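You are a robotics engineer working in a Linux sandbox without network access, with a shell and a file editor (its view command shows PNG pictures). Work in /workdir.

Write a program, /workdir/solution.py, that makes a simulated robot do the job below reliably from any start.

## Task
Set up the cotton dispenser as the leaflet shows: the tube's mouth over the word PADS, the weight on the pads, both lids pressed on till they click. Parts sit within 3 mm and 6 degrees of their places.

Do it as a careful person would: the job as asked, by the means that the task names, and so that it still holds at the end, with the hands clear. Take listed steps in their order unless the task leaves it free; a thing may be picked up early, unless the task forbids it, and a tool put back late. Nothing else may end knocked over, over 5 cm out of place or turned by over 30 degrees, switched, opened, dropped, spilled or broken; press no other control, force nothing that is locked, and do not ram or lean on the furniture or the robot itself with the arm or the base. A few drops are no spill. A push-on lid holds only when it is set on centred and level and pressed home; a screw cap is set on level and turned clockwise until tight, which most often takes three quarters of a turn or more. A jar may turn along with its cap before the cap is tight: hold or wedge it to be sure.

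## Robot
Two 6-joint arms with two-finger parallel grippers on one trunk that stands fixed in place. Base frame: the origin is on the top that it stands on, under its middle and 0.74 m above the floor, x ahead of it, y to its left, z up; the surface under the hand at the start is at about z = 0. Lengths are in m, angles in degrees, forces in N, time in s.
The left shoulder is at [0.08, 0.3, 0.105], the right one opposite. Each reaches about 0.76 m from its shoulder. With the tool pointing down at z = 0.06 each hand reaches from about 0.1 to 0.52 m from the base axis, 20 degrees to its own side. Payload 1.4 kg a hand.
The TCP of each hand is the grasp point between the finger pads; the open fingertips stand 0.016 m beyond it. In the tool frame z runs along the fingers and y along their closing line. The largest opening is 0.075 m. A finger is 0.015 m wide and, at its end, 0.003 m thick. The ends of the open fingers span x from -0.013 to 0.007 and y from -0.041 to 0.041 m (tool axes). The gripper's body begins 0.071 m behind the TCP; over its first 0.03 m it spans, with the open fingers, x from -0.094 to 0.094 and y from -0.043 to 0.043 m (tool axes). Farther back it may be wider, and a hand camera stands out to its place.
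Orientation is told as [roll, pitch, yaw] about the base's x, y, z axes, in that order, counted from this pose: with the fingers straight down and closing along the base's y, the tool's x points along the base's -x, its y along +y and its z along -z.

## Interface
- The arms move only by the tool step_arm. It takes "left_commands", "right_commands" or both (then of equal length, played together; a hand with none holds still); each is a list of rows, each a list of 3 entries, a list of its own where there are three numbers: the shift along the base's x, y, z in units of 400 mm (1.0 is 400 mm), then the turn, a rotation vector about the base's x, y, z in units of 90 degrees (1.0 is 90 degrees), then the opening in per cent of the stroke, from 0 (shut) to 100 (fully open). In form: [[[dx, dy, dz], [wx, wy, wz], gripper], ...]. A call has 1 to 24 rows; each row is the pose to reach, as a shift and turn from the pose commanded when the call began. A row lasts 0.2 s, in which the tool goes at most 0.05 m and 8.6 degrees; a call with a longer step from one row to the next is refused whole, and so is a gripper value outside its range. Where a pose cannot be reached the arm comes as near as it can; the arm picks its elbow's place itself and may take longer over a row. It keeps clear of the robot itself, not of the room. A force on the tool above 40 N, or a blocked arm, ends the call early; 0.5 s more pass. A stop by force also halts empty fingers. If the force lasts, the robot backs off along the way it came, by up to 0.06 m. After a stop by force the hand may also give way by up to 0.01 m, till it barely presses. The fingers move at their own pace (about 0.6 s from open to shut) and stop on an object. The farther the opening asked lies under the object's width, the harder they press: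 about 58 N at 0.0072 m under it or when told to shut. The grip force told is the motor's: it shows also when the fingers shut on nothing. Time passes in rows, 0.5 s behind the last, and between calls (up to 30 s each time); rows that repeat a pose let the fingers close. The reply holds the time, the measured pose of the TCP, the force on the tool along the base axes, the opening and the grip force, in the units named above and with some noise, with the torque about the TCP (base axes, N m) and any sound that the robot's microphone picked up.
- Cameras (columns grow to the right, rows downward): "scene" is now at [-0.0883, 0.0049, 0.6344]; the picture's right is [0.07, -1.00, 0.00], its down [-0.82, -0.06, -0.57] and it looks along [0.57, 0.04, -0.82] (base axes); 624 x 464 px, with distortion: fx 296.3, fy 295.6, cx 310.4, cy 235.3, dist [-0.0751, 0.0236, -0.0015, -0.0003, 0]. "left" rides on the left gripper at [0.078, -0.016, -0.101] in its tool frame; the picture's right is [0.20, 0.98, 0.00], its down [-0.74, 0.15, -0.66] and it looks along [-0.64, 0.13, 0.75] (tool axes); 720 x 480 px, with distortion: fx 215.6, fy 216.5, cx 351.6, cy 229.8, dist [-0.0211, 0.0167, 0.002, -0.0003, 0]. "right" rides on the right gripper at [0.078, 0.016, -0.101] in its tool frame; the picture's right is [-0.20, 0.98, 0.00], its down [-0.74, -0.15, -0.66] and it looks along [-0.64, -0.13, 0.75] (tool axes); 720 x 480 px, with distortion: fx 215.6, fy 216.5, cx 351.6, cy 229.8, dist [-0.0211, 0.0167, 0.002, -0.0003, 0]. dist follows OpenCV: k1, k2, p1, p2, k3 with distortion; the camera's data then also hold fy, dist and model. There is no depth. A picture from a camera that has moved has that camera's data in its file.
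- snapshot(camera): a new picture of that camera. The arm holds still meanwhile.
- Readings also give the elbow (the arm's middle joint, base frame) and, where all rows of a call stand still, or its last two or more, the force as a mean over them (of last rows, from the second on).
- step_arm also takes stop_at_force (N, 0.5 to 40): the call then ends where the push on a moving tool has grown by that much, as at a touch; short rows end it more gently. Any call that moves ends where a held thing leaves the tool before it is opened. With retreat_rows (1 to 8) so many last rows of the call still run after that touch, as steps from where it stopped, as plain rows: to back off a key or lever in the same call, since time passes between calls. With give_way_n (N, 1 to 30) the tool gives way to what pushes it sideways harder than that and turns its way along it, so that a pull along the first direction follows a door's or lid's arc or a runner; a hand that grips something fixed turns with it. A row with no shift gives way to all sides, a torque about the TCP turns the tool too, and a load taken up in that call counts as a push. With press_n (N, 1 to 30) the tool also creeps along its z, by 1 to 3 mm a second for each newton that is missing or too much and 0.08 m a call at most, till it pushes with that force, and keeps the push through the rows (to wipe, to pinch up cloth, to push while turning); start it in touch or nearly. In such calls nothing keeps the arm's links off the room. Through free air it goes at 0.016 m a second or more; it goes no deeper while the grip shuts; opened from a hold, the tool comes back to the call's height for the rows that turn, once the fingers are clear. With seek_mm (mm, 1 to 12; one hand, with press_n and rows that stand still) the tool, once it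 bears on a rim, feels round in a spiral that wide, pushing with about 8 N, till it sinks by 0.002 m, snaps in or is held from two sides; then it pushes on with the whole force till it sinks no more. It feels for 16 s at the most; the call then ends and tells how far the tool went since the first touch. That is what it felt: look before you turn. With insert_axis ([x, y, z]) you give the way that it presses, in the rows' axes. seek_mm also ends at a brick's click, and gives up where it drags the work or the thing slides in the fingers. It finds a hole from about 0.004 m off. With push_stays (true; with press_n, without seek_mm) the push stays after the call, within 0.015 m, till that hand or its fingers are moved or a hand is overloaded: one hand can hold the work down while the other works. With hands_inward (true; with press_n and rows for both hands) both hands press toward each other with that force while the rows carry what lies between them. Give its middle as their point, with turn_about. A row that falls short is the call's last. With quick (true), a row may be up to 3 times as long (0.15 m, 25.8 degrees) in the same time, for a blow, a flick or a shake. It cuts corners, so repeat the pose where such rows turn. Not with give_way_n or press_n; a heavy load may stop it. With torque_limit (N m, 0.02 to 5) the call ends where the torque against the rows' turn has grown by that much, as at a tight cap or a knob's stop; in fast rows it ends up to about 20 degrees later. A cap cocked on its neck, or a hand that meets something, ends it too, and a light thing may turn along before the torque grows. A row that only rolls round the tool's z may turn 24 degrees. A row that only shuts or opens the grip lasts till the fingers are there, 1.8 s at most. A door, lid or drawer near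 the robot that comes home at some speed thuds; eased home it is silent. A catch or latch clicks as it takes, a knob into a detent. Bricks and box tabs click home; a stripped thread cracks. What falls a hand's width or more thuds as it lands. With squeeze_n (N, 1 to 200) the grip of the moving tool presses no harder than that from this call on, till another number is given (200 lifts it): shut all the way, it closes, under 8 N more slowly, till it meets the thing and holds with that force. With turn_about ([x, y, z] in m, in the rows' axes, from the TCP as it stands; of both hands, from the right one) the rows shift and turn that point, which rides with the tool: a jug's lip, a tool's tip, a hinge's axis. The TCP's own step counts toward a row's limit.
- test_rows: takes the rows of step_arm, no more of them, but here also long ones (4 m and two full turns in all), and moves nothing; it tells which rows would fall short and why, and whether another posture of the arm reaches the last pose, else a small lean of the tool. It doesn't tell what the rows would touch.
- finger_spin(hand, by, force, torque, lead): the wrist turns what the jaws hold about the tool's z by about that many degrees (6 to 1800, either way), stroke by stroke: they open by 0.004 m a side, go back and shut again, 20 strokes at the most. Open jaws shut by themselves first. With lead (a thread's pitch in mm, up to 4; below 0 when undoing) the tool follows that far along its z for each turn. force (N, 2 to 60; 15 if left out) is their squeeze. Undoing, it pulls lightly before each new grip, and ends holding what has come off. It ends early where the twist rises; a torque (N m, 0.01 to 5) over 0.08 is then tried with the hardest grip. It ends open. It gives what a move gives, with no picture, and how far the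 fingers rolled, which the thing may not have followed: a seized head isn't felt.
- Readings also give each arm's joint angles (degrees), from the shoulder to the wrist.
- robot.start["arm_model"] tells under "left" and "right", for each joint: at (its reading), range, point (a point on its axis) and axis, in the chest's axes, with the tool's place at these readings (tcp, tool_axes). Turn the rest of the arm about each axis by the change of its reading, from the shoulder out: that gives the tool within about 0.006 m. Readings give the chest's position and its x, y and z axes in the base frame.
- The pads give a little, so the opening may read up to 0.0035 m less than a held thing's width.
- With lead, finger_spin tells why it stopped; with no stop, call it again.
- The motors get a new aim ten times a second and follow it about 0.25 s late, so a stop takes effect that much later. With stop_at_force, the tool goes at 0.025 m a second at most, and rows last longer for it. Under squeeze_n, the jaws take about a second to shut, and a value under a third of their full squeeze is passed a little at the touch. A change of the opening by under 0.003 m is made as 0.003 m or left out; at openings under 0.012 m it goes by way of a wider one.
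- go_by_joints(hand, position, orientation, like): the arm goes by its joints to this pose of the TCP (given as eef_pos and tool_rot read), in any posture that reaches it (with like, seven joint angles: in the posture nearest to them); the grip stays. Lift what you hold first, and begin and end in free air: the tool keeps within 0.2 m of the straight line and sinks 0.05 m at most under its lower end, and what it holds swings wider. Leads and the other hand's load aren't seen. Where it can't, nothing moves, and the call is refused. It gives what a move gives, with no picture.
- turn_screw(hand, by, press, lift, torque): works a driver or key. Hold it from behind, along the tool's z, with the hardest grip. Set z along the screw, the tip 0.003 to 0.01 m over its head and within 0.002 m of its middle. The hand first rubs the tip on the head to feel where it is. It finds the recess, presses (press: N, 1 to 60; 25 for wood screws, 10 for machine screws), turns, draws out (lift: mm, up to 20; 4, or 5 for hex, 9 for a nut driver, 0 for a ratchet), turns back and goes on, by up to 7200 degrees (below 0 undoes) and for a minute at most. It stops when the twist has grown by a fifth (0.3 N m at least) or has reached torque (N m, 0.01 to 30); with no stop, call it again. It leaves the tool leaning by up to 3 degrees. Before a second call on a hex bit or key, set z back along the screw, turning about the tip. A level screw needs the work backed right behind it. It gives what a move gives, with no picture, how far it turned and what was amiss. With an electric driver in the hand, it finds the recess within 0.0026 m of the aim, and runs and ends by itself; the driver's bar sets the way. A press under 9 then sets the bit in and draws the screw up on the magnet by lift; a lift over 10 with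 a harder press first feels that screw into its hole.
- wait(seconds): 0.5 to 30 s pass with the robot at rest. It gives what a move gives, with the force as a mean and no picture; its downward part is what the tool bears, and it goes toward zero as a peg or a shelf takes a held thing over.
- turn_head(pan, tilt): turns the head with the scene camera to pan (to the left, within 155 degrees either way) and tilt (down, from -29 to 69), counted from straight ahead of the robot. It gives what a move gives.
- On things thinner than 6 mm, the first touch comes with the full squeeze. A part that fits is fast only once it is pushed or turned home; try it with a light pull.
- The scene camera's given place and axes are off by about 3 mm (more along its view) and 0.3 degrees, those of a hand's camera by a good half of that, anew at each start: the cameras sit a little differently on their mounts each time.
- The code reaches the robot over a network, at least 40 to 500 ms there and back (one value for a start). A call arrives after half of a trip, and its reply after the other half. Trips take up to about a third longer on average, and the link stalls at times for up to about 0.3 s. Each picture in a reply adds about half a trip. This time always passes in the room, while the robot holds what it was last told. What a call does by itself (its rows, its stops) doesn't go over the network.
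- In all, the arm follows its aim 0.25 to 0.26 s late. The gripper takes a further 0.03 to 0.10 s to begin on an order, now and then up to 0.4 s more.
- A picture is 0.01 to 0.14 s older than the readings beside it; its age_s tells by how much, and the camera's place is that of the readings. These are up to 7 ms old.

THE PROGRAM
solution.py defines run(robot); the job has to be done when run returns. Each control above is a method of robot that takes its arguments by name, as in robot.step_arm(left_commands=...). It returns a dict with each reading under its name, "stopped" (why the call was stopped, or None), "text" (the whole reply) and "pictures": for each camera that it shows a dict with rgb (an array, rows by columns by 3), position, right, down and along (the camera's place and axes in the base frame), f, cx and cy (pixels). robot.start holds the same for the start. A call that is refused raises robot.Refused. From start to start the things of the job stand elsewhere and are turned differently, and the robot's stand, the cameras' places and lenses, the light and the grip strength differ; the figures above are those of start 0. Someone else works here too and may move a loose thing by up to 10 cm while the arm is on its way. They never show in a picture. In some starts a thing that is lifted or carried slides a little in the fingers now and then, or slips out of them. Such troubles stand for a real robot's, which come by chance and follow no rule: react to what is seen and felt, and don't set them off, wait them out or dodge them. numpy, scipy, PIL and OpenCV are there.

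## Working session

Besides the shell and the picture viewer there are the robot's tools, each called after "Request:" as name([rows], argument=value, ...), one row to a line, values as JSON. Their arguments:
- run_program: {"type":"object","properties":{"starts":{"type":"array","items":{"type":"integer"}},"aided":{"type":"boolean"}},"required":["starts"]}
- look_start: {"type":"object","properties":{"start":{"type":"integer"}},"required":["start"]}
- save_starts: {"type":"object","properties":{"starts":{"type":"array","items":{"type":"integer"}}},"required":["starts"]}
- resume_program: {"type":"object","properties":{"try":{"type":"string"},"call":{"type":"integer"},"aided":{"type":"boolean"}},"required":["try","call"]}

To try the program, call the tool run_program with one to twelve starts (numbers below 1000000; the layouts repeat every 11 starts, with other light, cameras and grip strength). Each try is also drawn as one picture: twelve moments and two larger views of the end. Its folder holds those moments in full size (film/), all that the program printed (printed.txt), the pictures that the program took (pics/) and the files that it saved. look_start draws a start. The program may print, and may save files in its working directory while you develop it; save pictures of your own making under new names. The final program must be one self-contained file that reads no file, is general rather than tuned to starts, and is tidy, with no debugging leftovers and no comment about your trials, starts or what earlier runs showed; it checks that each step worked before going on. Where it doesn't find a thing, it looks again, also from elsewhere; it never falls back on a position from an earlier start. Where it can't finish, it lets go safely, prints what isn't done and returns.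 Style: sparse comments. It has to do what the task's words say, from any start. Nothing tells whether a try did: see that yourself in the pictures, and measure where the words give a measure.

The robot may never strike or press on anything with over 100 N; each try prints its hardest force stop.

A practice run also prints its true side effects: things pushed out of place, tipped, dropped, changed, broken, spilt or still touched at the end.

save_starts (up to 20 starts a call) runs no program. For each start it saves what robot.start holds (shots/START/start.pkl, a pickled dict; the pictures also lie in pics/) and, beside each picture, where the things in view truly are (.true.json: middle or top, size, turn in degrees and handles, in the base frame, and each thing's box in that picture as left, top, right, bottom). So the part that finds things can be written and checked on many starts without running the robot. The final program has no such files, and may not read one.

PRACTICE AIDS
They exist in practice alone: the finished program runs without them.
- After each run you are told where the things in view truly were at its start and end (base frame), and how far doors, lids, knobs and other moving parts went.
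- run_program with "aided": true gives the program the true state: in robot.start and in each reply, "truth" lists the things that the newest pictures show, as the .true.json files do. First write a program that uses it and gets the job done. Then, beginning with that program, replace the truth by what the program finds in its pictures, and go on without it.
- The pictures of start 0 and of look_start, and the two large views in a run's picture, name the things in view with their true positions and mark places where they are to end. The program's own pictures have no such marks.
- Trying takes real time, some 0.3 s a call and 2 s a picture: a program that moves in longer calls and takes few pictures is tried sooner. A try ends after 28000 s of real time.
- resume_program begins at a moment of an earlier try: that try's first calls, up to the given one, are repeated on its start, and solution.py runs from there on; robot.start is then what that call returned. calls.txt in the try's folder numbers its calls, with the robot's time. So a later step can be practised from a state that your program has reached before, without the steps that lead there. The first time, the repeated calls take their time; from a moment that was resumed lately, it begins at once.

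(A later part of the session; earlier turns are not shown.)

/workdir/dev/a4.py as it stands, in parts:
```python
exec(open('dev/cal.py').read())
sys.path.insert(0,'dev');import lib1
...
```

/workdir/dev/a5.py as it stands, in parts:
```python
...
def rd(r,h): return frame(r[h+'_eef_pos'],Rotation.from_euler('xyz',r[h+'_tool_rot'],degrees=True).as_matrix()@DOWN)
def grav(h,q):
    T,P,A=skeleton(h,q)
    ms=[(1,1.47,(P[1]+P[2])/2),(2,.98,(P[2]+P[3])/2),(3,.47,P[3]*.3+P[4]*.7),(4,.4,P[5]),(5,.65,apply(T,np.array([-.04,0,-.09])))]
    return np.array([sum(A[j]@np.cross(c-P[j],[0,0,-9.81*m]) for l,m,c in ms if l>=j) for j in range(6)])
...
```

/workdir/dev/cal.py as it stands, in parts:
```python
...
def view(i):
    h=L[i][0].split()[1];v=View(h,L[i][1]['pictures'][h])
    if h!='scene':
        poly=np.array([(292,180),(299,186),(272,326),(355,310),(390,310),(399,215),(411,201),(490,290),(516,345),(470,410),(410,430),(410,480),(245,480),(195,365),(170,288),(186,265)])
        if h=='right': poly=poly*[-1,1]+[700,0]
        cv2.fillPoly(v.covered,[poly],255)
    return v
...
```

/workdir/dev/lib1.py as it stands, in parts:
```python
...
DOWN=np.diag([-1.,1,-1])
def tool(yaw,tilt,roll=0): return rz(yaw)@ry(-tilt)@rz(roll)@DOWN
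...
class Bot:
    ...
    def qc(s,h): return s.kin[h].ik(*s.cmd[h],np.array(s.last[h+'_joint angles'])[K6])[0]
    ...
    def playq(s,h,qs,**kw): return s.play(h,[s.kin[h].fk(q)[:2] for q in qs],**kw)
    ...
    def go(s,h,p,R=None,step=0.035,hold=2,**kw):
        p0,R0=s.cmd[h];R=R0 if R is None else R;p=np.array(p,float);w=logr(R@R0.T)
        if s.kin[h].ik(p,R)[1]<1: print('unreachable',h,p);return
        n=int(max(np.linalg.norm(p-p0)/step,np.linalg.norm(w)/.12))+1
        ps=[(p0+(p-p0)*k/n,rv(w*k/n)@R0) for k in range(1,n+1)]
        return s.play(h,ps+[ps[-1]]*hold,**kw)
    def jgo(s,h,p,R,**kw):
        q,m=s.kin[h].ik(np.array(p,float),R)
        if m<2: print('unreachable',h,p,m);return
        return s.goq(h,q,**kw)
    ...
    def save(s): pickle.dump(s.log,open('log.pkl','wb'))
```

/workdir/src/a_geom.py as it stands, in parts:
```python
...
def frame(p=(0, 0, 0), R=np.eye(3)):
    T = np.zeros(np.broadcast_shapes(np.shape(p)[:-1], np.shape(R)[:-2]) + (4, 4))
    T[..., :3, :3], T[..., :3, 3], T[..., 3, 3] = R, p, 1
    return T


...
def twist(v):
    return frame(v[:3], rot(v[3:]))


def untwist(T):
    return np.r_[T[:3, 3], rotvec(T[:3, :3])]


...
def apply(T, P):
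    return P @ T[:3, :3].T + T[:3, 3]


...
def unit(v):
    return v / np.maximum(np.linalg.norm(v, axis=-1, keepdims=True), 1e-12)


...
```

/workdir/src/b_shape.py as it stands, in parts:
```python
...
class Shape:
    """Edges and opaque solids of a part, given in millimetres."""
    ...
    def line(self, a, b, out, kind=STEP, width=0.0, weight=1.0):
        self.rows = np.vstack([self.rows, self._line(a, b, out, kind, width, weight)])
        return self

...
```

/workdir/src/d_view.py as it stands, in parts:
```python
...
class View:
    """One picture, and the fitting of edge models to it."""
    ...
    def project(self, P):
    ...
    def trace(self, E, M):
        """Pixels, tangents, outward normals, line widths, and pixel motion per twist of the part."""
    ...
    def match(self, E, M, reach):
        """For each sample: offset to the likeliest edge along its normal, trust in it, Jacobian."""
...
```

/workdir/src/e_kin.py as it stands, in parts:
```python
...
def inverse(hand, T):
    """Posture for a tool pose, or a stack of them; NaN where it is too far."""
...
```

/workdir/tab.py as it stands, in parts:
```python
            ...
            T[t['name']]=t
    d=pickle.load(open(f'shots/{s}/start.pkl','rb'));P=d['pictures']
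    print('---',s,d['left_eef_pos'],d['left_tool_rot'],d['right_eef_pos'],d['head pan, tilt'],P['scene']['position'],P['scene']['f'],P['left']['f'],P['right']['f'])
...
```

```bash
cd /workdir && cat runs/006_start0/printed.txt | head; cat >> dev/a5.py <<'E'
L=[x for x in pickle.load(open(f'runs/006_start0/log.pkl','rb')) if x[0]=='step']
for h in SIDES:
    q=np.array([inverse(h,rd(x[1],h)) for x in L]);c=np.array([inverse(h,frame(*x[2][h])) for x in L])
    G=np.array([grav(h,a) for a in q])[1:];d=np.diff(c,axis=0)/DEG;lag=(c-q)[1:]/DEG
    n=0
    for i in range(len(d)):
        if np.abs(d[i]).max()>.5 and n<34: n+=1;print(h[0],np.round(d[i]).astype(int),lag[i],G[i,1].round(1))
E
python dev/a5.py | tail -68
```

```text
l [ 19 -30  24 -28   2   0] [ 0.92 -0.35  0.98 -1.41  0.82 -0.09] 2.1
l [-59  32 -29  27  -2  -2] [-0.47  1.25 -2.23  1.99  0.28 -0.89] 6.1
l [9 2 5 1 0 0] [0.51 0.97 0.6  1.12 0.73 0.51] 6.4
l [ 0  5  5 -1  6 24] [ 0.54  1.12  0.6  -0.13  0.89  1.07] 7.0
l [  0   0   0   0 -13 -49] [ 0.44  0.96  0.6  -0.21 -0.86 -0.98] 7.1
l [  0 -41  43 -28   6  24] [ 0.28 -0.85  1.12 -1.28  1.17  1.08] 2.1
l [  0  47 -39  24   0   0] [ 0.44  1.05 -1.61  1.34  0.84  0.92] 7.8
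l [ 0  4  4 -5  0  0] [ 0.43  0.88  0.88 -0.87  0.79  0.83] 8.2
l [ 2 -3  4 -2  5 38] [ 0.43 -1.46  0.6  -0.61  1.05  1.12] 8.0
l [ -4   0   0   0 -10 -75] [-0.42 -1.42  0.64 -0.7  -1.04 -1.  ] 8.0
l [ -7 -13  18 -23   9  46] [-0.57 -1.41  1.19 -1.25  1.09  1.22] 6.5
l [14 -3  3  0  2  5] [ 0.52 -1.48  1.15 -0.94  0.78  0.92] 6.0
l [ -9 -16  18 -17   3  -3] [-0.49 -1.16  1.16 -1.29  0.74 -1.09] 3.9
l [-9  3 -1  1 20 23] [-0.63  1.03 -0.08  0.15  1.31  0.94] 3.9
l [ -7   7 -34  39 -20 -15] [-0.5   1.   -1.35  1.05 -1.06 -1.09] 4.9
l [ 20  -4   4  -1  -8 -19] [ 0.31 -1.04  1.02  0.01 -0.82 -0.68] 4.6
l [ 20   4  -4   1  -8 -19] [ 0.43  1.06 -1.49  0.94 -0.91 -0.76] 4.9
l [-20  -4   4  -1   8  19] [-0.39 -1.48  1.33 -0.27  1.08  1.05] 4.7
l [-12  -1  -6   5  23  37] [-0.57 -1.08 -1.31  1.11  1.23  1.3 ] 4.4
l [ 12   1   6  -5 -23 -37] [ 0.41 -0.08  1.35 -1.49 -1.   -0.86] 4.5
l [  5  12 -13  14  -8 -34] [ 0.56  1.12 -1.71  1.28 -1.06 -1.06] 5.7
l [ -5 -12  13 -14   8  34] [-0.51 -1.22  1.06 -1.35  1.07  1.08] 4.6
l [29 -9  4 10  0  0] [ 0.34 -0.85  0.87  1.38  0.46  0.66] 3.2
l [ 0 11 -5  1  7 29] [ 0.24  0.77 -1.47  1.09  0.92  1.12] 4.4
l [-3 -1  1  2  9 27] [-0.57 -0.45 -0.19  1.09  1.03  1.09] 4.4
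l [-10 -12  11  -7   7  -7] [-0.69 -0.41  0.86 -1.05  1.23 -0.65] 2.8
l [ 13  13 -12   4 -29 -69] [ 0.67  0.88 -1.58  1.21 -1.19 -1.12] 4.4
l [ 18 -13   8  10   5  19] [ 0.29 -0.55  0.98  0.85  1.12  1.1 ] 2.5
l [ 0  9  8 -7  0  0] [-0.03  0.41  1.16 -1.39  1.1   1.14] 3.4
l [  0 -14   9  -6  10  39] [ 0.02 -0.83  1.05 -1.19  1.04  1.1 ] 1.9
l [ 21   1  -3  19 -11 -20] [ 0.32  0.49 -1.62  1.01 -1.16 -0.8 ] 1.5
l [  0   6   9 -10  -1  -5] [-0.04  0.4   0.92 -1.12 -1.08 -1.23] 2.1
l [ 0 -6 -9 10  1  5] [ 0.4  -0.26 -1.48  1.2  -0.34  1.04] 1.5
l [-83   8  -6  -6   2 -20] [-0.79  0.6  -1.37 -1.01  1.13 -0.8 ] 2.6
r [  1 -20   4  -8  -2   0] [ 0.4  -1.34  1.3  -1.35 -0.59 -0.35] 6.1
r [ -1 -34  25 -27   1   1] [-0.25 -0.75  1.21 -1.56 -0.03  0.65] 1.7
r [ 52  23  12 -20  -1  -1] [ 1.94  1.6   1.17 -2.05  2.28  0.72] 5.0
r [ -4   0 -38  38   3   3] [-0.01 -1.36 -0.61  0.9   0.75 -0.52] 4.7
r [-48  -3  16   3  -1  -1] [-0.27 -1.54  1.32  0.91 -0.82 -0.71] 4.4
r [ 55  43 -47  -3   0   0] [-0.02  1.   -0.66 -0.63 -0.58  0.45] 10.1
r [-2  8 -5  7 13 24] [-0.31  1.62 -1.37  1.39  0.68  0.66] 10.9
r [  4   0   0   0 -26 -48] [ 0.46  0.93 -0.    0.14 -0.87 -0.61] 10.9
r [ -2 -35  56 -35  13  24] [-0.48 -1.68  1.22 -1.45  1.18  0.87] 7.2
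r [  0  39 -52  31   0   0] [-0.21  1.84 -1.96  1.41  0.37  0.4 ] 11.4
r [ 0  3  4 -4  0  0] [-0.23  1.59  0.08 -0.58  0.36  0.43] 11.6
r [-2  0  1  2 14 39] [-0.4   1.14  0.23  0.98  0.76  0.89] 11.6
r [  3   0   0   0 -29 -79] [ 0.5   0.71  0.49 -0.19 -1.22 -1.14] 11.6
r [ -8  -7  13 -14  17  45] [-0.46 -2.48  1.1  -1.16  0.9   0.99] 11.4
r [ 9 -4  6 -1  4 10] [ 2.55 -2.48  1.51  0.78  5.91 -0.68] 11.1
r [ -6 -17  29 -28   1  -6] [-0.57 -2.18  1.16 -1.34  1.13 -0.56] 9.0
r [-6  2 -1  0 18 19] [-0.45 -0.56  0.   -0.46  1.01  0.84] 9.0
r [ -6  -5 -16  21 -17 -18] [-0.25 -1.51 -1.35  1.13 -0.84 -1.  ] 8.7
r [ 14  -3   4  -2  -9 -11] [ 0.2  -1.97  1.5  -1.23 -0.87 -0.61] 8.3
r [ 14   3  -4   2  -9 -11] [ 0.22  0.63 -0.94  0.39 -0.94 -0.55] 8.4
r [-14  -3   4  -2   9  11] [-0.17 -1.69  0.67 -0.99  0.94  0.72] 8.3
r [-11   0  -6   3  30  30] [-0.3  -1.12 -1.75  1.29  0.99  0.68] 8.2
r [ 11   0   6  -3 -30 -30] [ 0.37 -1.7   1.3  -1.31 -0.89 -0.51] 8.3
r [  6  16 -27  26 -17 -33] [ 0.3   1.96 -2.37  1.82 -0.84 -0.81] 9.5
r [ -6 -16  27 -26  17  33] [-0.51 -1.8   0.87 -1.19  0.88  0.91] 8.3
r [-35   9 -19  25   0   0] [-0.14  1.32 -1.28  0.96  0.46  0.12] 8.7
r [  0  15 -12   5   0   0] [-0.1   1.36 -1.21  0.95  0.43  0.09] 10.4
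r [-1 -1  2  0 10 29] [-0.36  0.26  0.74  0.47  0.75  0.69] 10.4
r [  3  -5  10  -8 -23 -59] [ 0.43 -2.16  0.88 -1.04 -0.85 -0.74] 10.2
r [ -2 -25  39 -33  13  30] [-0.37 -1.75  1.07 -1.23  0.86  0.84] 7.1
r [ 0  2  7 -4  0  0] [-0.23 -0.11  0.76 -0.85  0.61  0.59] 6.9
r [  0  15 -46  41   0   0] [-0.11  1.64 -1.85  1.31  0.42  0.45] 8.7
r [-14   4  -4   0   0   0] [-0.11  1.28 -1.06  0.78  0.41  0.23] 9.3
r [  3  -4  12 -10 -13 -24] [ 0.4  -2.15  0.96 -0.96 -0.94 -0.63] 9.3
```

```bash
cd /workdir && cat > dev/e6.py <<'E'

def run(robot):
    b=Bot(robot)
    try:
      b.go('left',[0.40,0.292,0.22],tool(0,25));b.go('right',[0.40,-0.292,0.22],tool(0,25))
      b.jgo('left',[0.33,0.36,0.19],tool(10,18));b.jgo('right',[0.36,0.08,0.14],tool(50,35))
      for h in ('left','right'):
        s=np.array([1,1,1,-1,1,1])
        q0=b.qc(h);b.log.append(('mark '+h,b.last,dict(b.cmd)))
        for a in list(np.arange(0,5,.3))+list(np.arange(5,-2,-.3))+list(np.arange(-2,4,.3))+[4,4,0,0,4,4,1,1,3.5,3.5,.5,.5]:
            b.playq(h,[q0+a*s]*(1 if h=='left' else 3))
        b.log.append(('end '+h,b.last,dict(b.cmd)))
    finally:
        b.save()
E
cat dev/lib1.py dev/e6.py > solution.py
```

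```text
(no output)
```

Request:
run_program(starts=[0], aided=true)

```text
start 0: the program crashed; ended at 179 s after 141 calls; force stops 0; side effects: none; picture: runs/008_start0/film.png
truly, at the start (base frame, m): dispenser block middle [0.355, 0.114, 0.014], turned -121.0 degrees; pad tube middle [0.324, 0.285, 0.059], turned -24.0 degrees; cotton pad stack middle [0.234, 0.347, 0.033], turned -112.0 degrees; steel weight middle [0.168, 0.183, 0.012], turned -74.0 degrees; square bud jar middle [0.499, -0.148, 0.044], turned -88.0 degrees; cotton bud sheaf middle [0.426, -0.297, 0.037], turned -82.0 degrees; toner bottle middle [0.511, -0.257, 0.053], turned -64.0 degrees; round bamboo lid middle [0.158, 0.347, 0.014], turned -84.0 degrees; square bamboo lid middle [0.207, -0.197, 0.014], turned -89.0 degrees; wipe drawer middle [0.445, -0.372, 0.015], turned -89.0 degrees; wipe drawer middle [0.29, -0.37, 0.015], turned -92.0 degrees; wipe drawer middle [0.285, -0.46, 0.015], turned -88.0 degrees; dispenser leaflet middle [0.595, 0.116, 0.133], turned -93.0 degrees; green unit frame middle [0.388, -0.555, 0.059], turned -90.0 degrees; drawer unit leaflet middle [0.599, -0.645, 0.133], turned -90.0 degrees
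truly, at the end (base frame, m): dispenser block middle [0.355, 0.114, 0.014], turned -121.0 degrees; pad tube middle [0.324, 0.285, 0.059], turned -24.0 degrees; cotton pad stack middle [0.234, 0.347, 0.033], turned -112.0 degrees; steel weight middle [0.168, 0.183, 0.012], turned -74.0 degrees; square bud jar middle [0.499, -0.148, 0.044], turned -88.0 degrees; cotton bud sheaf middle [0.426, -0.297, 0.037], turned -82.0 degrees; round bamboo lid middle [0.158, 0.347, 0.014], turned -84.0 degrees; square bamboo lid middle [0.207, -0.197, 0.014], turned -89.0 degrees; dispenser leaflet middle [0.595, 0.116, 0.133], turned -93.0 degrees
Traceback (most recent call last):
  File "solution.py", line 87, in run
    b.playq(h,[q0+a*s]*(1 if h=='left' else 3))
    ~~~~~~~^^^^^^^^^^^^^^^^^^^^^^^^^^^^^^^^^^^^
  File "solution.py", line 54, in playq
    def playq(s,h,qs,**kw): return s.play(h,[s.kin[h].fk(q)[:2] for q in qs],**kw)
                                   ~~~~~~^^^^^^^^^^^^^^^^^^^^^^^^^^^^^^^^^^^^^^^^^
  File "solution.py", line 50, in play
    s.last=s.r.step_arm(**{h+'_commands':rows},**kw);s.cmd[h]=ch[-1]
           ~~~~~~~~~~~~^^^^^^^^^^^^^^^^^^^^^^^^^^^^^
Refused: row 1 steps farther than a row can; nothing moved
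```

```bash
cd /workdir; cat > dev/a6.py <<'E'
import pickle,sys
for f in ('a_geom','e_kin'): exec(open(f'/workdir/src/{f}.py').read())
np.set_printoptions(precision=2,suppress=True,linewidth=170)
def rd(r,h): return frame(r[h+'_eef_pos'],Rotation.from_euler('xyz',r[h+'_tool_rot'],degrees=True).as_matrix()@DOWN)
L=pickle.load(open(sys.argv[1],'rb'))
rows=[]
for h in SIDES:
    k=[i for i,x in enumerate(L) if x[0].endswith(' '+h)]
    if not k: continue
    S=L[k[0]:k[1] if len(k)>1 else None]
    q=np.array([inverse(h,rd(x[1],h)) for x in S])/DEG;c=np.array([inverse(h,frame(*x[2][h])) for x in S])/DEG
    im=np.full((400,1500,3),255,np.uint8)
    for j in range(6):
        s=np.sign(c[10,j]-c[0,j])
        X=j*250+90+s*(q[:,j]-c[0,j])*30;Y=200-s*(c-q)[:,j]*80
        for y in (-2,-1,0,1,2): cv2.line(im,(j*250,200-y*80),(j*250+240,200-y*80),(200,200,200))
        P=np.c_[X,Y].astype(np.int32);cv2.polylines(im,[P],False,(255,0,0))
        for p in P: cv2.circle(im,tuple(map(int,p)),2,(0,0,255),-1)
    rows.append(im)
cv2.imwrite('v/a.png',np.vstack(rows))
E
python dev/a6.py runs/008_start0/log.pkl
```

```text
(no output)
```

View /workdir/v/a.png

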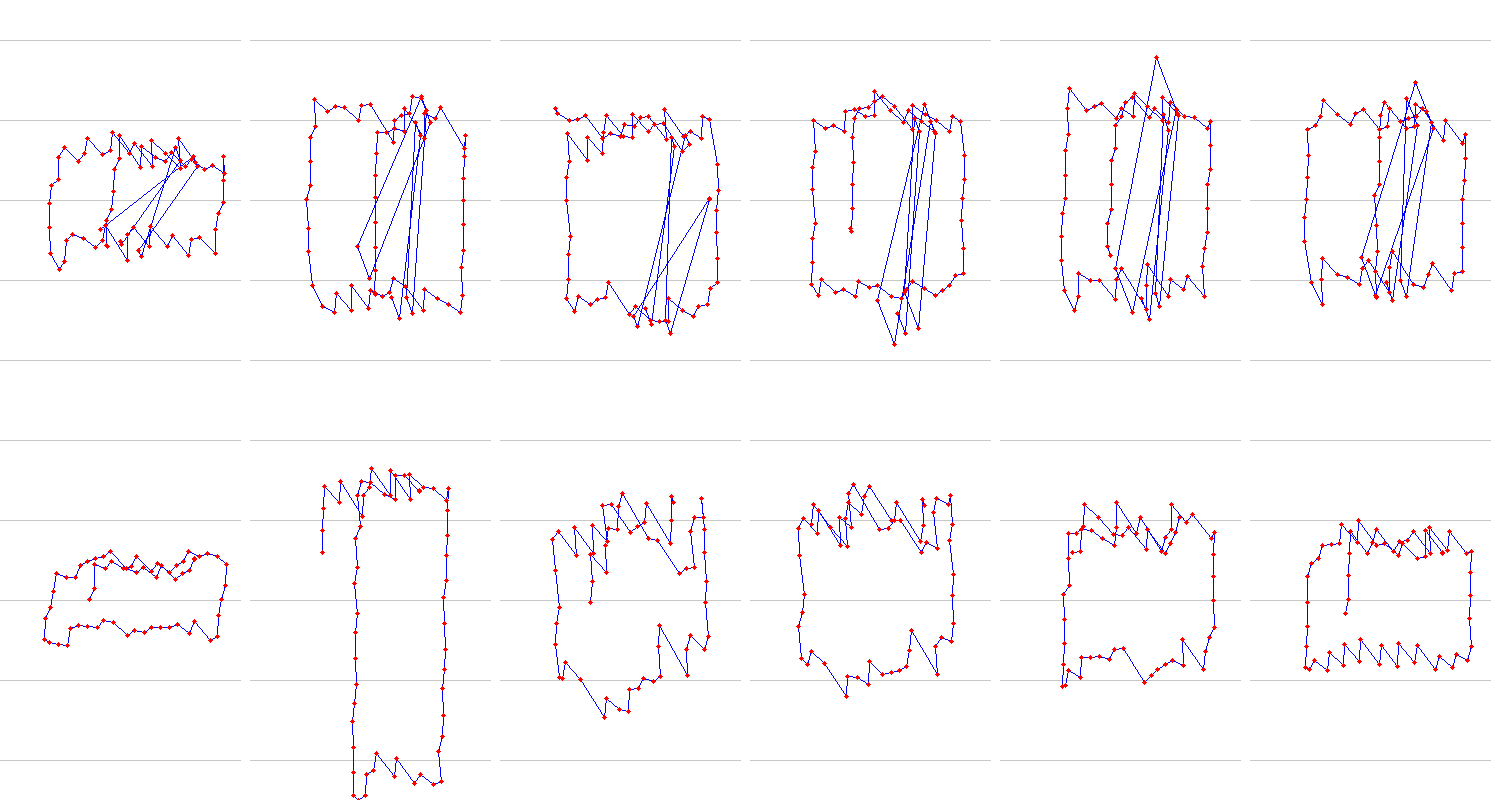

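```bash
cd /workdir && cat > dev/e7.py <<'E'

def run(robot):
    b=Bot(robot);rng=np.random.default_rng(0);out=open('out.txt','w')
    try:
      b.go('left',[0.40,0.292,0.22],tool(0,25));b.go('right',[0.40,-0.292,0.22],tool(0,25))
      b.jgo('left',[0.33,0.36,0.19],tool(10,18));b.jgo('right',[0.33,0.06,0.12],tool(55,35))
      for h in ('left','right'):
        s=np.array([1,1,1,1,1,1]);w=np.array([.45,1.1 if h=='left' else 1.8,1.2,1.15,1,.85])
        q0=b.qc(h)
        for name,bk,prof in (('step',.8,[1,1,1]),('ramp',.8,[.5,1,1,1]),('slow',1.2,[.4,.7,.9,1,1,1])):
            E=[]
            for k in range(8):
                t=q0+rng.uniform(-.3,.3,6)
                rows=[t-s*(bk+w)]*2+[t-s*bk*(1-a)+s*w for a in prof]+[t]
                rows=[(b.qc(h)+rows[0])/2]+rows
                rows=np.array(rows);rows[:,1]=q0[1]
                b.playq(h,rows,quick=True)
                E.append(b.q(h)-t)
            print(h,name,np.mean(E[1:],0),np.std(E[1:],0),file=out)
        t=b.q(h)
        for d in (1,-1,1,-1,1.5,0):
            c=t.copy();c[1]+=d+np.sign(d-(b.q(h)-t)[1])*w[1];e=t.copy();e[1]+=d
            b.playq(h,[(b.qc(h)+c)/2,c,c,c,e]);print(h,'shoulder',d,b.q(h)-t,file=out)
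    finally:
        b.save();out.close()
E
cat dev/lib1.py dev/e7.py > solution.py
```

```text
(no output)
```

Request:
run_program(starts=[0], aided=true)

```text
start 0: the program ran to its end; ended at 154 s after 64 calls; force stops 0; side effects: none; picture: runs/009_start0/film.png
truly, at the start (base frame, m): dispenser block middle [0.355, 0.114, 0.014], turned -121.0 degrees; pad tube middle [0.324, 0.285, 0.059], turned -24.0 degrees; cotton pad stack middle [0.234, 0.347, 0.033], turned -112.0 degrees; steel weight middle [0.168, 0.183, 0.012], turned -74.0 degrees; square bud jar middle [0.499, -0.148, 0.044], turned -88.0 degrees; cotton bud sheaf middle [0.426, -0.297, 0.037], turned -82.0 degrees; toner bottle middle [0.511, -0.257, 0.053], turned -64.0 degrees; round bamboo lid middle [0.158, 0.347, 0.014], turned -84.0 degrees; square bamboo lid middle [0.207, -0.197, 0.014], turned -89.0 degrees; wipe drawer middle [0.445, -0.372, 0.015], turned -89.0 degrees; wipe drawer middle [0.29, -0.37, 0.015], turned -92.0 degrees; wipe drawer middle [0.285, -0.46, 0.015], turned -88.0 degrees; dispenser leaflet middle [0.595, 0.116, 0.133], turned -93.0 degrees; green unit frame middle [0.388, -0.555, 0.059], turned -90.0 degrees; drawer unit leaflet middle [0.599, -0.645, 0.133], turned -90.0 degrees
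truly, at the end (base frame, m): dispenser block middle [0.355, 0.114, 0.014], turned -121.0 degrees; pad tube middle [0.324, 0.285, 0.059], turned -24.0 degrees; cotton pad stack middle [0.234, 0.347, 0.033], turned -112.0 degrees; steel weight middle [0.168, 0.183, 0.012], turned -74.0 degrees; square bud jar middle [0.499, -0.148, 0.044], turned -88.0 degrees; cotton bud sheaf middle [0.426, -0.297, 0.037], turned -82.0 degrees; toner bottle middle [0.511, -0.257, 0.053], turned -64.0 degrees; round bamboo lid middle [0.158, 0.347, 0.014], turned -84.0 degrees; square bamboo lid middle [0.207, -0.197, 0.014], turned -89.0 degrees; dispenser leaflet middle [0.595, 0.116, 0.133], turned -93.0 degrees; wipe drawer middle [0.29, -0.37, 0.015], turned -92.0 degrees; wipe drawer middle [0.445, -0.372, 0.015], turned -89.0 degrees
```

```bash
cd /workdir; cat runs/009_start0/out.txt
```

```text
left step [-0.09  0.86  0.17 -0.06 -0.24 -0.16] [0.1  0.16 0.29 0.23 0.07 0.07]
left ramp [-0.23  0.62  0.34 -0.14 -0.32 -0.25] [0.2  0.24 0.23 0.15 0.12 0.22]
left slow [-0.24  0.54  0.29 -0.08 -0.31 -0.18] [0.15 0.09 0.27 0.15 0.16 0.2 ]
left shoulder 1 [-0.1   1.29 -0.12  0.14 -0.13 -0.03]
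left shoulder -1 [-0.16 -1.28 -0.01 -0.   -0.09 -0.03]
left shoulder 1 [-0.14  0.9  -0.04  0.05 -0.16 -0.05]
left shoulder -1 [-0.1  -1.3  -0.07  0.07 -0.07  0.02]
left shoulder 1.5 [-0.19  1.47  0.02  0.03 -0.24 -0.11]
left shoulder 0 [-0.1  -0.12 -0.06  0.09 -0.11 -0.  ]
right step [-0.03 -0.59 -0.07  0.08  0.06  0.02] [0.08 0.19 0.35 0.27 0.09 0.09]
right ramp [-0.03 -0.39  0.13  0.11  0.05 -0.01] [0.07 0.14 0.28 0.13 0.11 0.1 ]
right slow [ 0.02 -0.44  0.25  0.04  0.13  0.15] [0.06 0.13 0.18 0.2  0.12 0.08]
right shoulder 1 [-0.05  1.28  0.01  0.01 -0.09 -0.06]
right shoulder -1 [-0.01 -1.39  0.05 -0.07 -0.04  0.02]
right shoulder 1 [-0.08  1.69  0.13 -0.12 -0.05 -0.01]
right shoulder -1 [-0.04 -0.81 -0.07 -0.02 -0.04 -0.01]
right shoulder 1.5 [-0.04  2.19  0.02 -0.01 -0.01  0.02]
right shoulder 0 [ 0.03 -0.34  0.01 -0.07 -0.05 -0.05]
```

```bash
cd /workdir && cat > dev/g1.py <<'E'
import cv2,numpy as np
P='runs/006_start0/pics/'
T=[]
for f in ('011_left','008_left','019_right','017_right'):
    im=cv2.imread(P+f+'.png').astype(np.float32)/255
    im=(np.clip(im*1.6,0,1)**.55*255).astype(np.uint8)
    x0,y0,x1,y1=160,170,540,440;s=2.6
    c=cv2.resize(im[y0:y1,x0:x1],None,fx=s,fy=s,interpolation=cv2.INTER_CUBIC)
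    for x in range(x0,x1,20):
        X=int((x-x0+.5)*s);cv2.line(c,(X,0),(X,8),(0,0,255));cv2.putText(c,str(x),(X-12,20),0,.35,(0,0,255))
        for y in range(180,y1,20): cv2.circle(c,(X,int((y-y0+.5)*s)),1,(0,0,255),-1)
    for y in range(180,y1,20): cv2.putText(c,str(y),(2,int((y-y0+.5)*s)+4),0,.35,(0,0,255))
    T.append(c)
cv2.imwrite('v/a.png',np.vstack([np.hstack(T[:2]),np.hstack(T[2:])]))
E
python dev/g1.py
```

```text
(no output)
```

View /workdir/v/a.png

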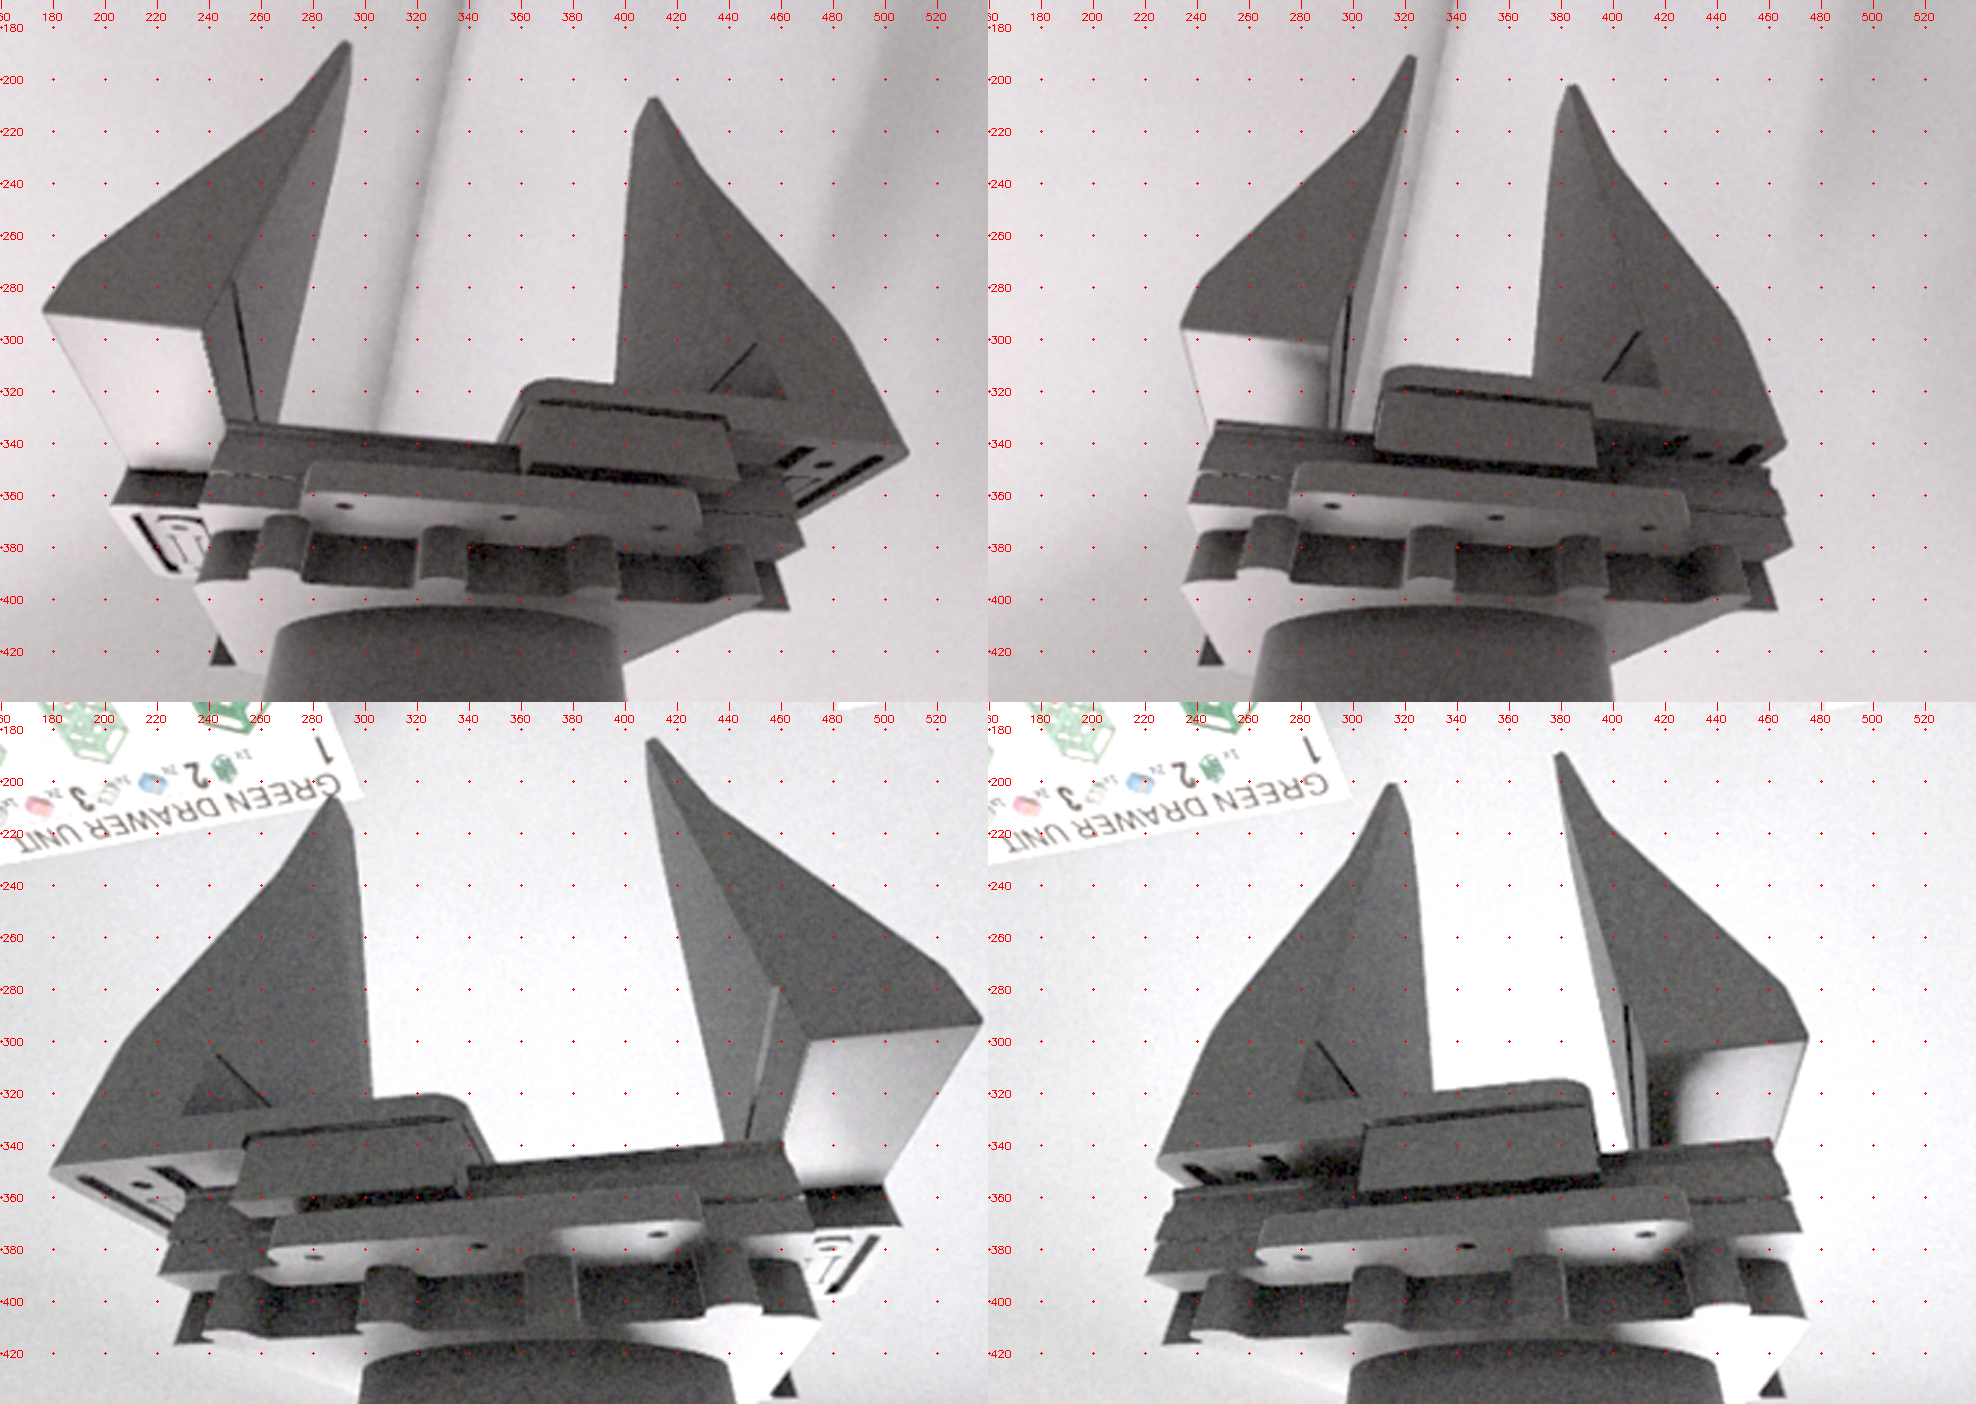

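```bash
cd /workdir && cat > dev/g2.py <<'E'
exec(open('dev/cal.py').read())
from scipy.optimize import least_squares
def rd(r,h): return frame(r[h+'_eef_pos'],Rotation.from_euler('xyz',r[h+'_tool_rot'],degrees=True).as_matrix()@DOWN)
X={'left':twist(np.array([77.1,-16.3,-101.0,-599.1,-488.7,1303.5])/1000),'right':twist(np.array([77.3,16.5,-102.0,-514.1,-633.1,1689.2])/1000)}
for s in range(0,20,3):
    S=pickle.load(open(f'shots/{s}/start.pkl','rb'))
    print(s,[untwist(inv(rd(S,h))@View(h,S['pictures'][h]).told)*1000 for h in SIDES])
print({k:v for k,v in S['pictures']['left'].items() if k!='rgb'})
V={'left':view(0),'right':view(3)}
print([L[i][2][h+'_width'] for i,h in zip(range(6),['left']*3+['right']*3)])
N='tip kink k2 corner s1 s2 s3 n1 n2 | tip s1 s2 kink k2 corner'.replace('| ','').split()
O={('left',75):[(293,185),(271,210),(189,270),(176,290),(295,192),(289,228),(267,331),(249,277),(237,296),(411,207),(403,220),(396,316),(429,235),(484,296),(509,343)],
('left',37.5):[(322,190),(306,216),(242,276),(233,295),(324,197),(318,232),(298,334),(299,283),(291,302),(385,202),(378,215),(369,313),(401,231),(448,292),(466,340)],
('right',75):[(411,183),(433,208),(523,272),(538,292),(408,190),(414,228),(438,339),(458,279),(470,300),(288,205),(295,218),(303,322),(269,235),(208,300),(178,348)],
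('right',37.5):[(380,189),(397,215),(466,279),(475,299),(378,196),(383,232),(406,342),(405,286),(413,305),(315,201),(322,214),(331,319),(298,231),(246,297),(224,345)]}
for k,n in enumerate(N):
    sg=-1 if k<9 else 1
    o=[]
    for hs in (['left'],['right']):
        f=lambda p:np.concatenate([V[h].project(apply(inv(X[h]),np.array([p[0],SIDES[h]*sg*(p[1]+w/2),p[2]])*MM))-O[h,w][k] for h,w in O if h in hs])
        r=least_squares(f,[0,0,0]);o+=[r.x.round(1)]
    print(sg,n,*o)
E
python dev/g2.py
```

```text
0 [array([  77.21,  -16.27, -101.17, -598.4 , -490.06, 1303.56]), array([  78.03,   16.54, -102.06, -513.39, -633.25, 1689.89])]
3 [array([  78.8 ,  -16.25, -101.16, -597.2 , -489.23, 1303.97]), array([  76.92,   15.78, -102.37, -513.37, -635.17, 1689.95])]
6 [array([  77.59,  -15.21, -101.14, -601.36, -488.21, 1302.94]), array([  77.51,   15.48, -102.14, -515.55, -631.52, 1689.99])]
9 [array([  77.37,  -16.49, -100.64, -599.6 , -487.02, 1304.37]), array([  78.29,   16.27, -102.71, -512.83, -631.62, 1692.16])]
12 [array([  77.48,  -17.07, -101.16, -599.14, -489.64, 1305.08]), array([  77.31,   16.34, -102.25, -515.13, -634.5 , 1689.93])]
15 [array([  76.92,  -15.87, -100.81, -601.82, -486.84, 1302.8 ]), array([  78.21,   16.17, -101.96, -515.17, -630.72, 1688.12])]
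18 [array([  77.21,  -16.68, -100.7 , -598.66, -486.24, 1303.73]), array([  78.33,   16.77, -102.5 , -512.63, -630.34, 1690.59])]
{'position': array([0.08, 0.52, 0.22]), 'right': array([-0.22,  0.98, -0.01]), 'down': array([0.75, 0.18, 0.64]), 'along': array([ 0.63,  0.13, -0.77]), 'f': 215.6, 'cx': 351.6, 'cy': 229.8, 'fy': 216.5, 'dist': array([-0.02,  0.02,  0.  , -0.  ,  0.  ]), 'model': 'radial', 'age_s': 0.02}
[0.0, 0.038, 0.075, 0.0, 0.038, 0.075]
-1 tip [ 1.6  1.8 22.4] [ 7.7  0.9 13.6]
-1 kink [ 1.8  7.5 -7. ] [  5.    7.3 -10.4]
-1 k2 [  3.2  24.8 -50.9] [  7.3  24.7 -55.8]
-1 corner [  1.8  25.3 -58.4] [  7.8  24.3 -63.9]
-1 s1 [-1.4 -0.2 19.3] [ 2.7 -0.9 14.3]
-1 s2 [-19.7   0.2   4.9] [-13.1  -1.3  -2.9]
-1 s3 [-63.3   2.6 -42.4] [-62.4   2.3 -48.3]
-1 n1 [  3.8   3.3 -51.3] [  7.4   3.3 -55.7]
-1 n2 [  3.2   4.7 -59.2] [  6.1   4.6 -63.1]
1 tip [ 1.7  3.5 21.2] [ 5.6  4.2 16.9]
1 s1 [-9.4  1.8 20.4] [-2.   1.2 11.7]
1 s2 [-52.3   3.4 -29.8] [-49.5   4.4 -36. ]
1 kink [-3.4 13.  -0.1] [ 0.4 13.6 -4.9]
1 k2 [  0.8  26.5 -44.4] [  4.6  27.3 -49.9]
1 corner [  1.8  25.7 -66.1] [  6.9  26.2 -70.7]
```

```bash
cd /workdir && cat > dev/g3.py <<'E'
exec(open('dev/cal.py').read())
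from scipy.optimize import least_squares
from scipy.sparse import lil_matrix
def rd(r,h): return frame(r[h+'_eef_pos'],Rotation.from_euler('xyz',r[h+'_tool_rot'],degrees=True).as_matrix()@DOWN)
# outline from outer root over the tip to the inner root
V0=np.array([[(5.2,24.7,-53.3),(3.4,7.4,-8.7),(4.6,2.6,17),(4.6,0,17),(0.6,-.5,16.8),(-16.4,-.5,1),(-63,2.4,-45)],
[(2.7,26.9,-47),(2,11.5,-6),(3.6,4.5,17),(3.6,1.8,17),(-5.7,1.5,16),(-20,2.2,0.5),(-51,3.9,-33)]],float)
pics=[]
for s in range(20):
    S=pickle.load(open(f'shots/{s}/start.pkl','rb'))
    for k,h in enumerate(SIDES):
        v=View(h,S['pictures'][h]);pics.append((v,inv(v.told)@rd(S,h),75,2*s+k))
for i,w,k in ((1,37.5,0),(2,75,0),(4,37.5,1),(5,75,1)): pics.append((view(i),pics[k][1],w,k))
def pts(V,h,w): return (V+[0,w/2,0])*np.array([[[1,-SIDES[h],1]],[[1,SIDES[h],1]]])
def shape(V,h,w):
    s=Shape(3);idx=[]
    for f,P in enumerate(pts(V,h,w)):
        g=np.sign(P[0,1])
        for k in range(6):
            n=len(s.rows);s.line(P[k],P[k+1],(0,-g,0) if k<2 else (0,0,-1) if k==2 else (0,g,0),BRIGHT);idx+=[(f,k)]*(len(s.rows)-n)
    s.rows[:,6:9]*=-1
    return s,np.array(idx)
sig=np.r_[1.8*MM,1.8*MM,3.5*MM,[.2*DEG]*3]
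V=V0.copy();C=np.zeros((40,6))
for it in range(3):
    obs=[]
    for v,M0,w,k in pics:
        s,idx=shape(V,v.name,w)
        H=np.array([untwist(inv(M0)@twist(e*1e-5)@M0)/1e-5 for e in np.eye(6)]).T
        f=v.fit(s,M0,H@np.diag(sig**2)@H.T,masked=False)
        off,tr,_=v.match(s.rows,f.pose,2);uv,_,n,_,_=v.trace(s.rows,f.pose)
        m=tr>.8;obs.append((idx[m],(uv+off[:,None]*n)[m],f.quality))
    def res(x):
        V=x[:42].reshape(2,7,3);C=x[42:].reshape(-1,6);out=[]
        for (v,M0,w,k),(idx,uv,_) in zip(pics,obs):
            U=v.project(apply(twist(C[k]*sig)@M0,pts(V,v.name,w)*MM));a=U[idx[:,0],idx[:,1]];b=U[idx[:,0],idx[:,1]+1];d=unit(b-a)
            out.append((d[:,0]*(uv-a)[:,1]-d[:,1]*(uv-a)[:,0])/.5)
        return np.r_[np.concatenate(out),(V-V0).ravel()/2,C.ravel(),(V[:,2:4,2].ravel()-16)/.3]
    r=least_squares(res,np.r_[V.ravel(),C.ravel()],loss='soft_l1',max_nfev=8)
    V=r.x[:42].reshape(2,7,3);C=r.x[42:].reshape(-1,6)
    print(np.array([o[2] for o in obs]),np.median(np.abs(r.fun))*.5,C.mean(0)*sig*1000,C.std(0)*sig*1000)
print(V.round(1).tolist())
E
time python dev/g3.py
```

```text
[0.06 0.08 0.06 0.07 0.09 0.08 0.1  0.12 0.09 0.09 0.29 0.09 0.07 0.04 0.13 0.07 0.05 0.09 0.05 0.06 0.06 0.06 0.09 0.09 0.12 0.06 0.1  0.08 0.09 0.08 0.05 0.08 0.22
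 0.08 0.1  0.08 0.04 0.08 0.1  0.07 0.12 0.04 0.05 0.04] 0.5609106542262892 [-0.2   0.06  0.51 -0.05 -0.11  0.01] [2.17 0.81 1.66 0.37 1.16 0.24]
[0.08 0.08 0.19 0.08 0.06 0.07 0.1  0.11 0.08 0.05 0.15 0.11 0.08 0.05 0.14 0.09 0.09 0.09 0.06 0.08 0.06 0.07 0.07 0.06 0.18 0.08 0.09 0.1  0.12 0.08 0.07 0.07 0.15
 0.07 0.07 0.06 0.06 0.08 0.1  0.07 0.1  0.05 0.06 0.03] 0.40161201476298225 [-0.47  0.09  0.85 -0.05 -0.22  0.12] [2.75 1.13 2.94 0.55 1.44 0.56]
[0.08 0.08 0.15 0.07 0.08 0.06 0.09 0.12 0.09 0.06 0.17 0.09 0.08 0.06 0.12 0.06 0.08 0.08 0.03 0.04 0.06 0.08 0.08 0.07 0.16 0.09 0.09 0.08 0.13 0.06 0.06 0.08 0.17
 0.07 0.08 0.07 0.07 0.07 0.12 0.06 0.12 0.06 0.06 0.03] 0.43272389516812737 [-0.09  0.1   0.96 -0.06 -0.01  0.15] [2.59 0.86 2.95 0.47 1.32 0.7 ]
[[[5.7, 25.3, -53.0], [2.5, 4.0, -8.9], [4.7, -0.1, 17.0], [4.1, -0.3, 16.1], [0.6, -2.4, 17.2], [-16.9, -3.3, 1.9], [-63.6, 0.1, -44.5]], [[3.9, 27.9, -46.6], [2.8, 12.2, -5.8], [4.4, 5.4, 16.3], [3.0, 4.1, 15.7], [-5.7, 1.4, 16.0], [-20.2, 1.6, 0.6], [-51.0, 3.9, -33.0]]]
real	0m14.567s
user	0m15.795s
sys	0m0.324s
```

```bash
cd /workdir && sed -i '/s.rows\[:,6:9\]\*=-1/d' dev/g3.py && time python dev/g3.py
```

```text
[0.68 0.71 0.65 0.72 0.64 0.67 0.7  0.72 0.64 0.7  0.7  0.72 0.69 0.7  0.66 0.7  0.65 0.72 0.66 0.68 0.66 0.7  0.68 0.72 0.65 0.71 0.66 0.72 0.63 0.69 0.63 0.7  0.59
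 0.69 0.6  0.67 0.68 0.73 0.63 0.7  0.81 0.7  0.81 0.71] 0.24750034515778957 [-0.42 -0.16 -0.15  0.08 -0.23  0.03] [1.25 0.82 1.79 0.33 0.68 0.17]
[0.93 0.9  0.89 0.93 0.84 0.87 0.92 0.9  0.87 0.93 0.92 0.88 0.86 0.91 0.89 0.88 0.88 0.9  0.91 0.86 0.91 0.88 0.88 0.91 0.9  0.91 0.91 0.89 0.84 0.9  0.86 0.92 0.81
 0.84 0.82 0.88 0.88 0.9  0.88 0.9  0.8  0.95 0.8  0.93] 0.11247421667023927 [-0.43 -0.16 -0.23  0.08 -0.32 -0.13] [1.22 1.05 2.34 0.48 0.67 0.33]
[0.93 0.94 0.9  0.95 0.85 0.9  0.93 0.93 0.89 0.95 0.94 0.9  0.88 0.93 0.9  0.91 0.9  0.93 0.92 0.89 0.92 0.91 0.89 0.93 0.92 0.94 0.92 0.92 0.85 0.93 0.87 0.95 0.81
 0.88 0.82 0.91 0.88 0.93 0.89 0.92 0.81 0.96 0.82 0.96] 0.07054478245802737 [-0.15 -0.15 -0.09 -0.   -2.39 -0.55] [1.19 1.09 2.49 1.9  1.39 1.69]
[[[5.5, 24.9, -53.1], [5.5, 7.6, -11.7], [5.0, 2.9, 16.1], [5.4, 0.3, 16.0], [-2.6, 0.2, 18.5], [-17.0, -0.0, 3.7], [-62.0, 3.0, -46.1]], [[5.4, 23.9, -47.9], [5.4, 8.5, -10.9], [5.0, 4.2, 15.9], [5.0, 1.1, 16.0], [-6.0, 1.3, 16.6], [-19.3, 1.3, 1.9], [-50.8, 3.3, -33.3]]]
real	0m17.056s
user	0m19.902s
sys	0m0.312s
```

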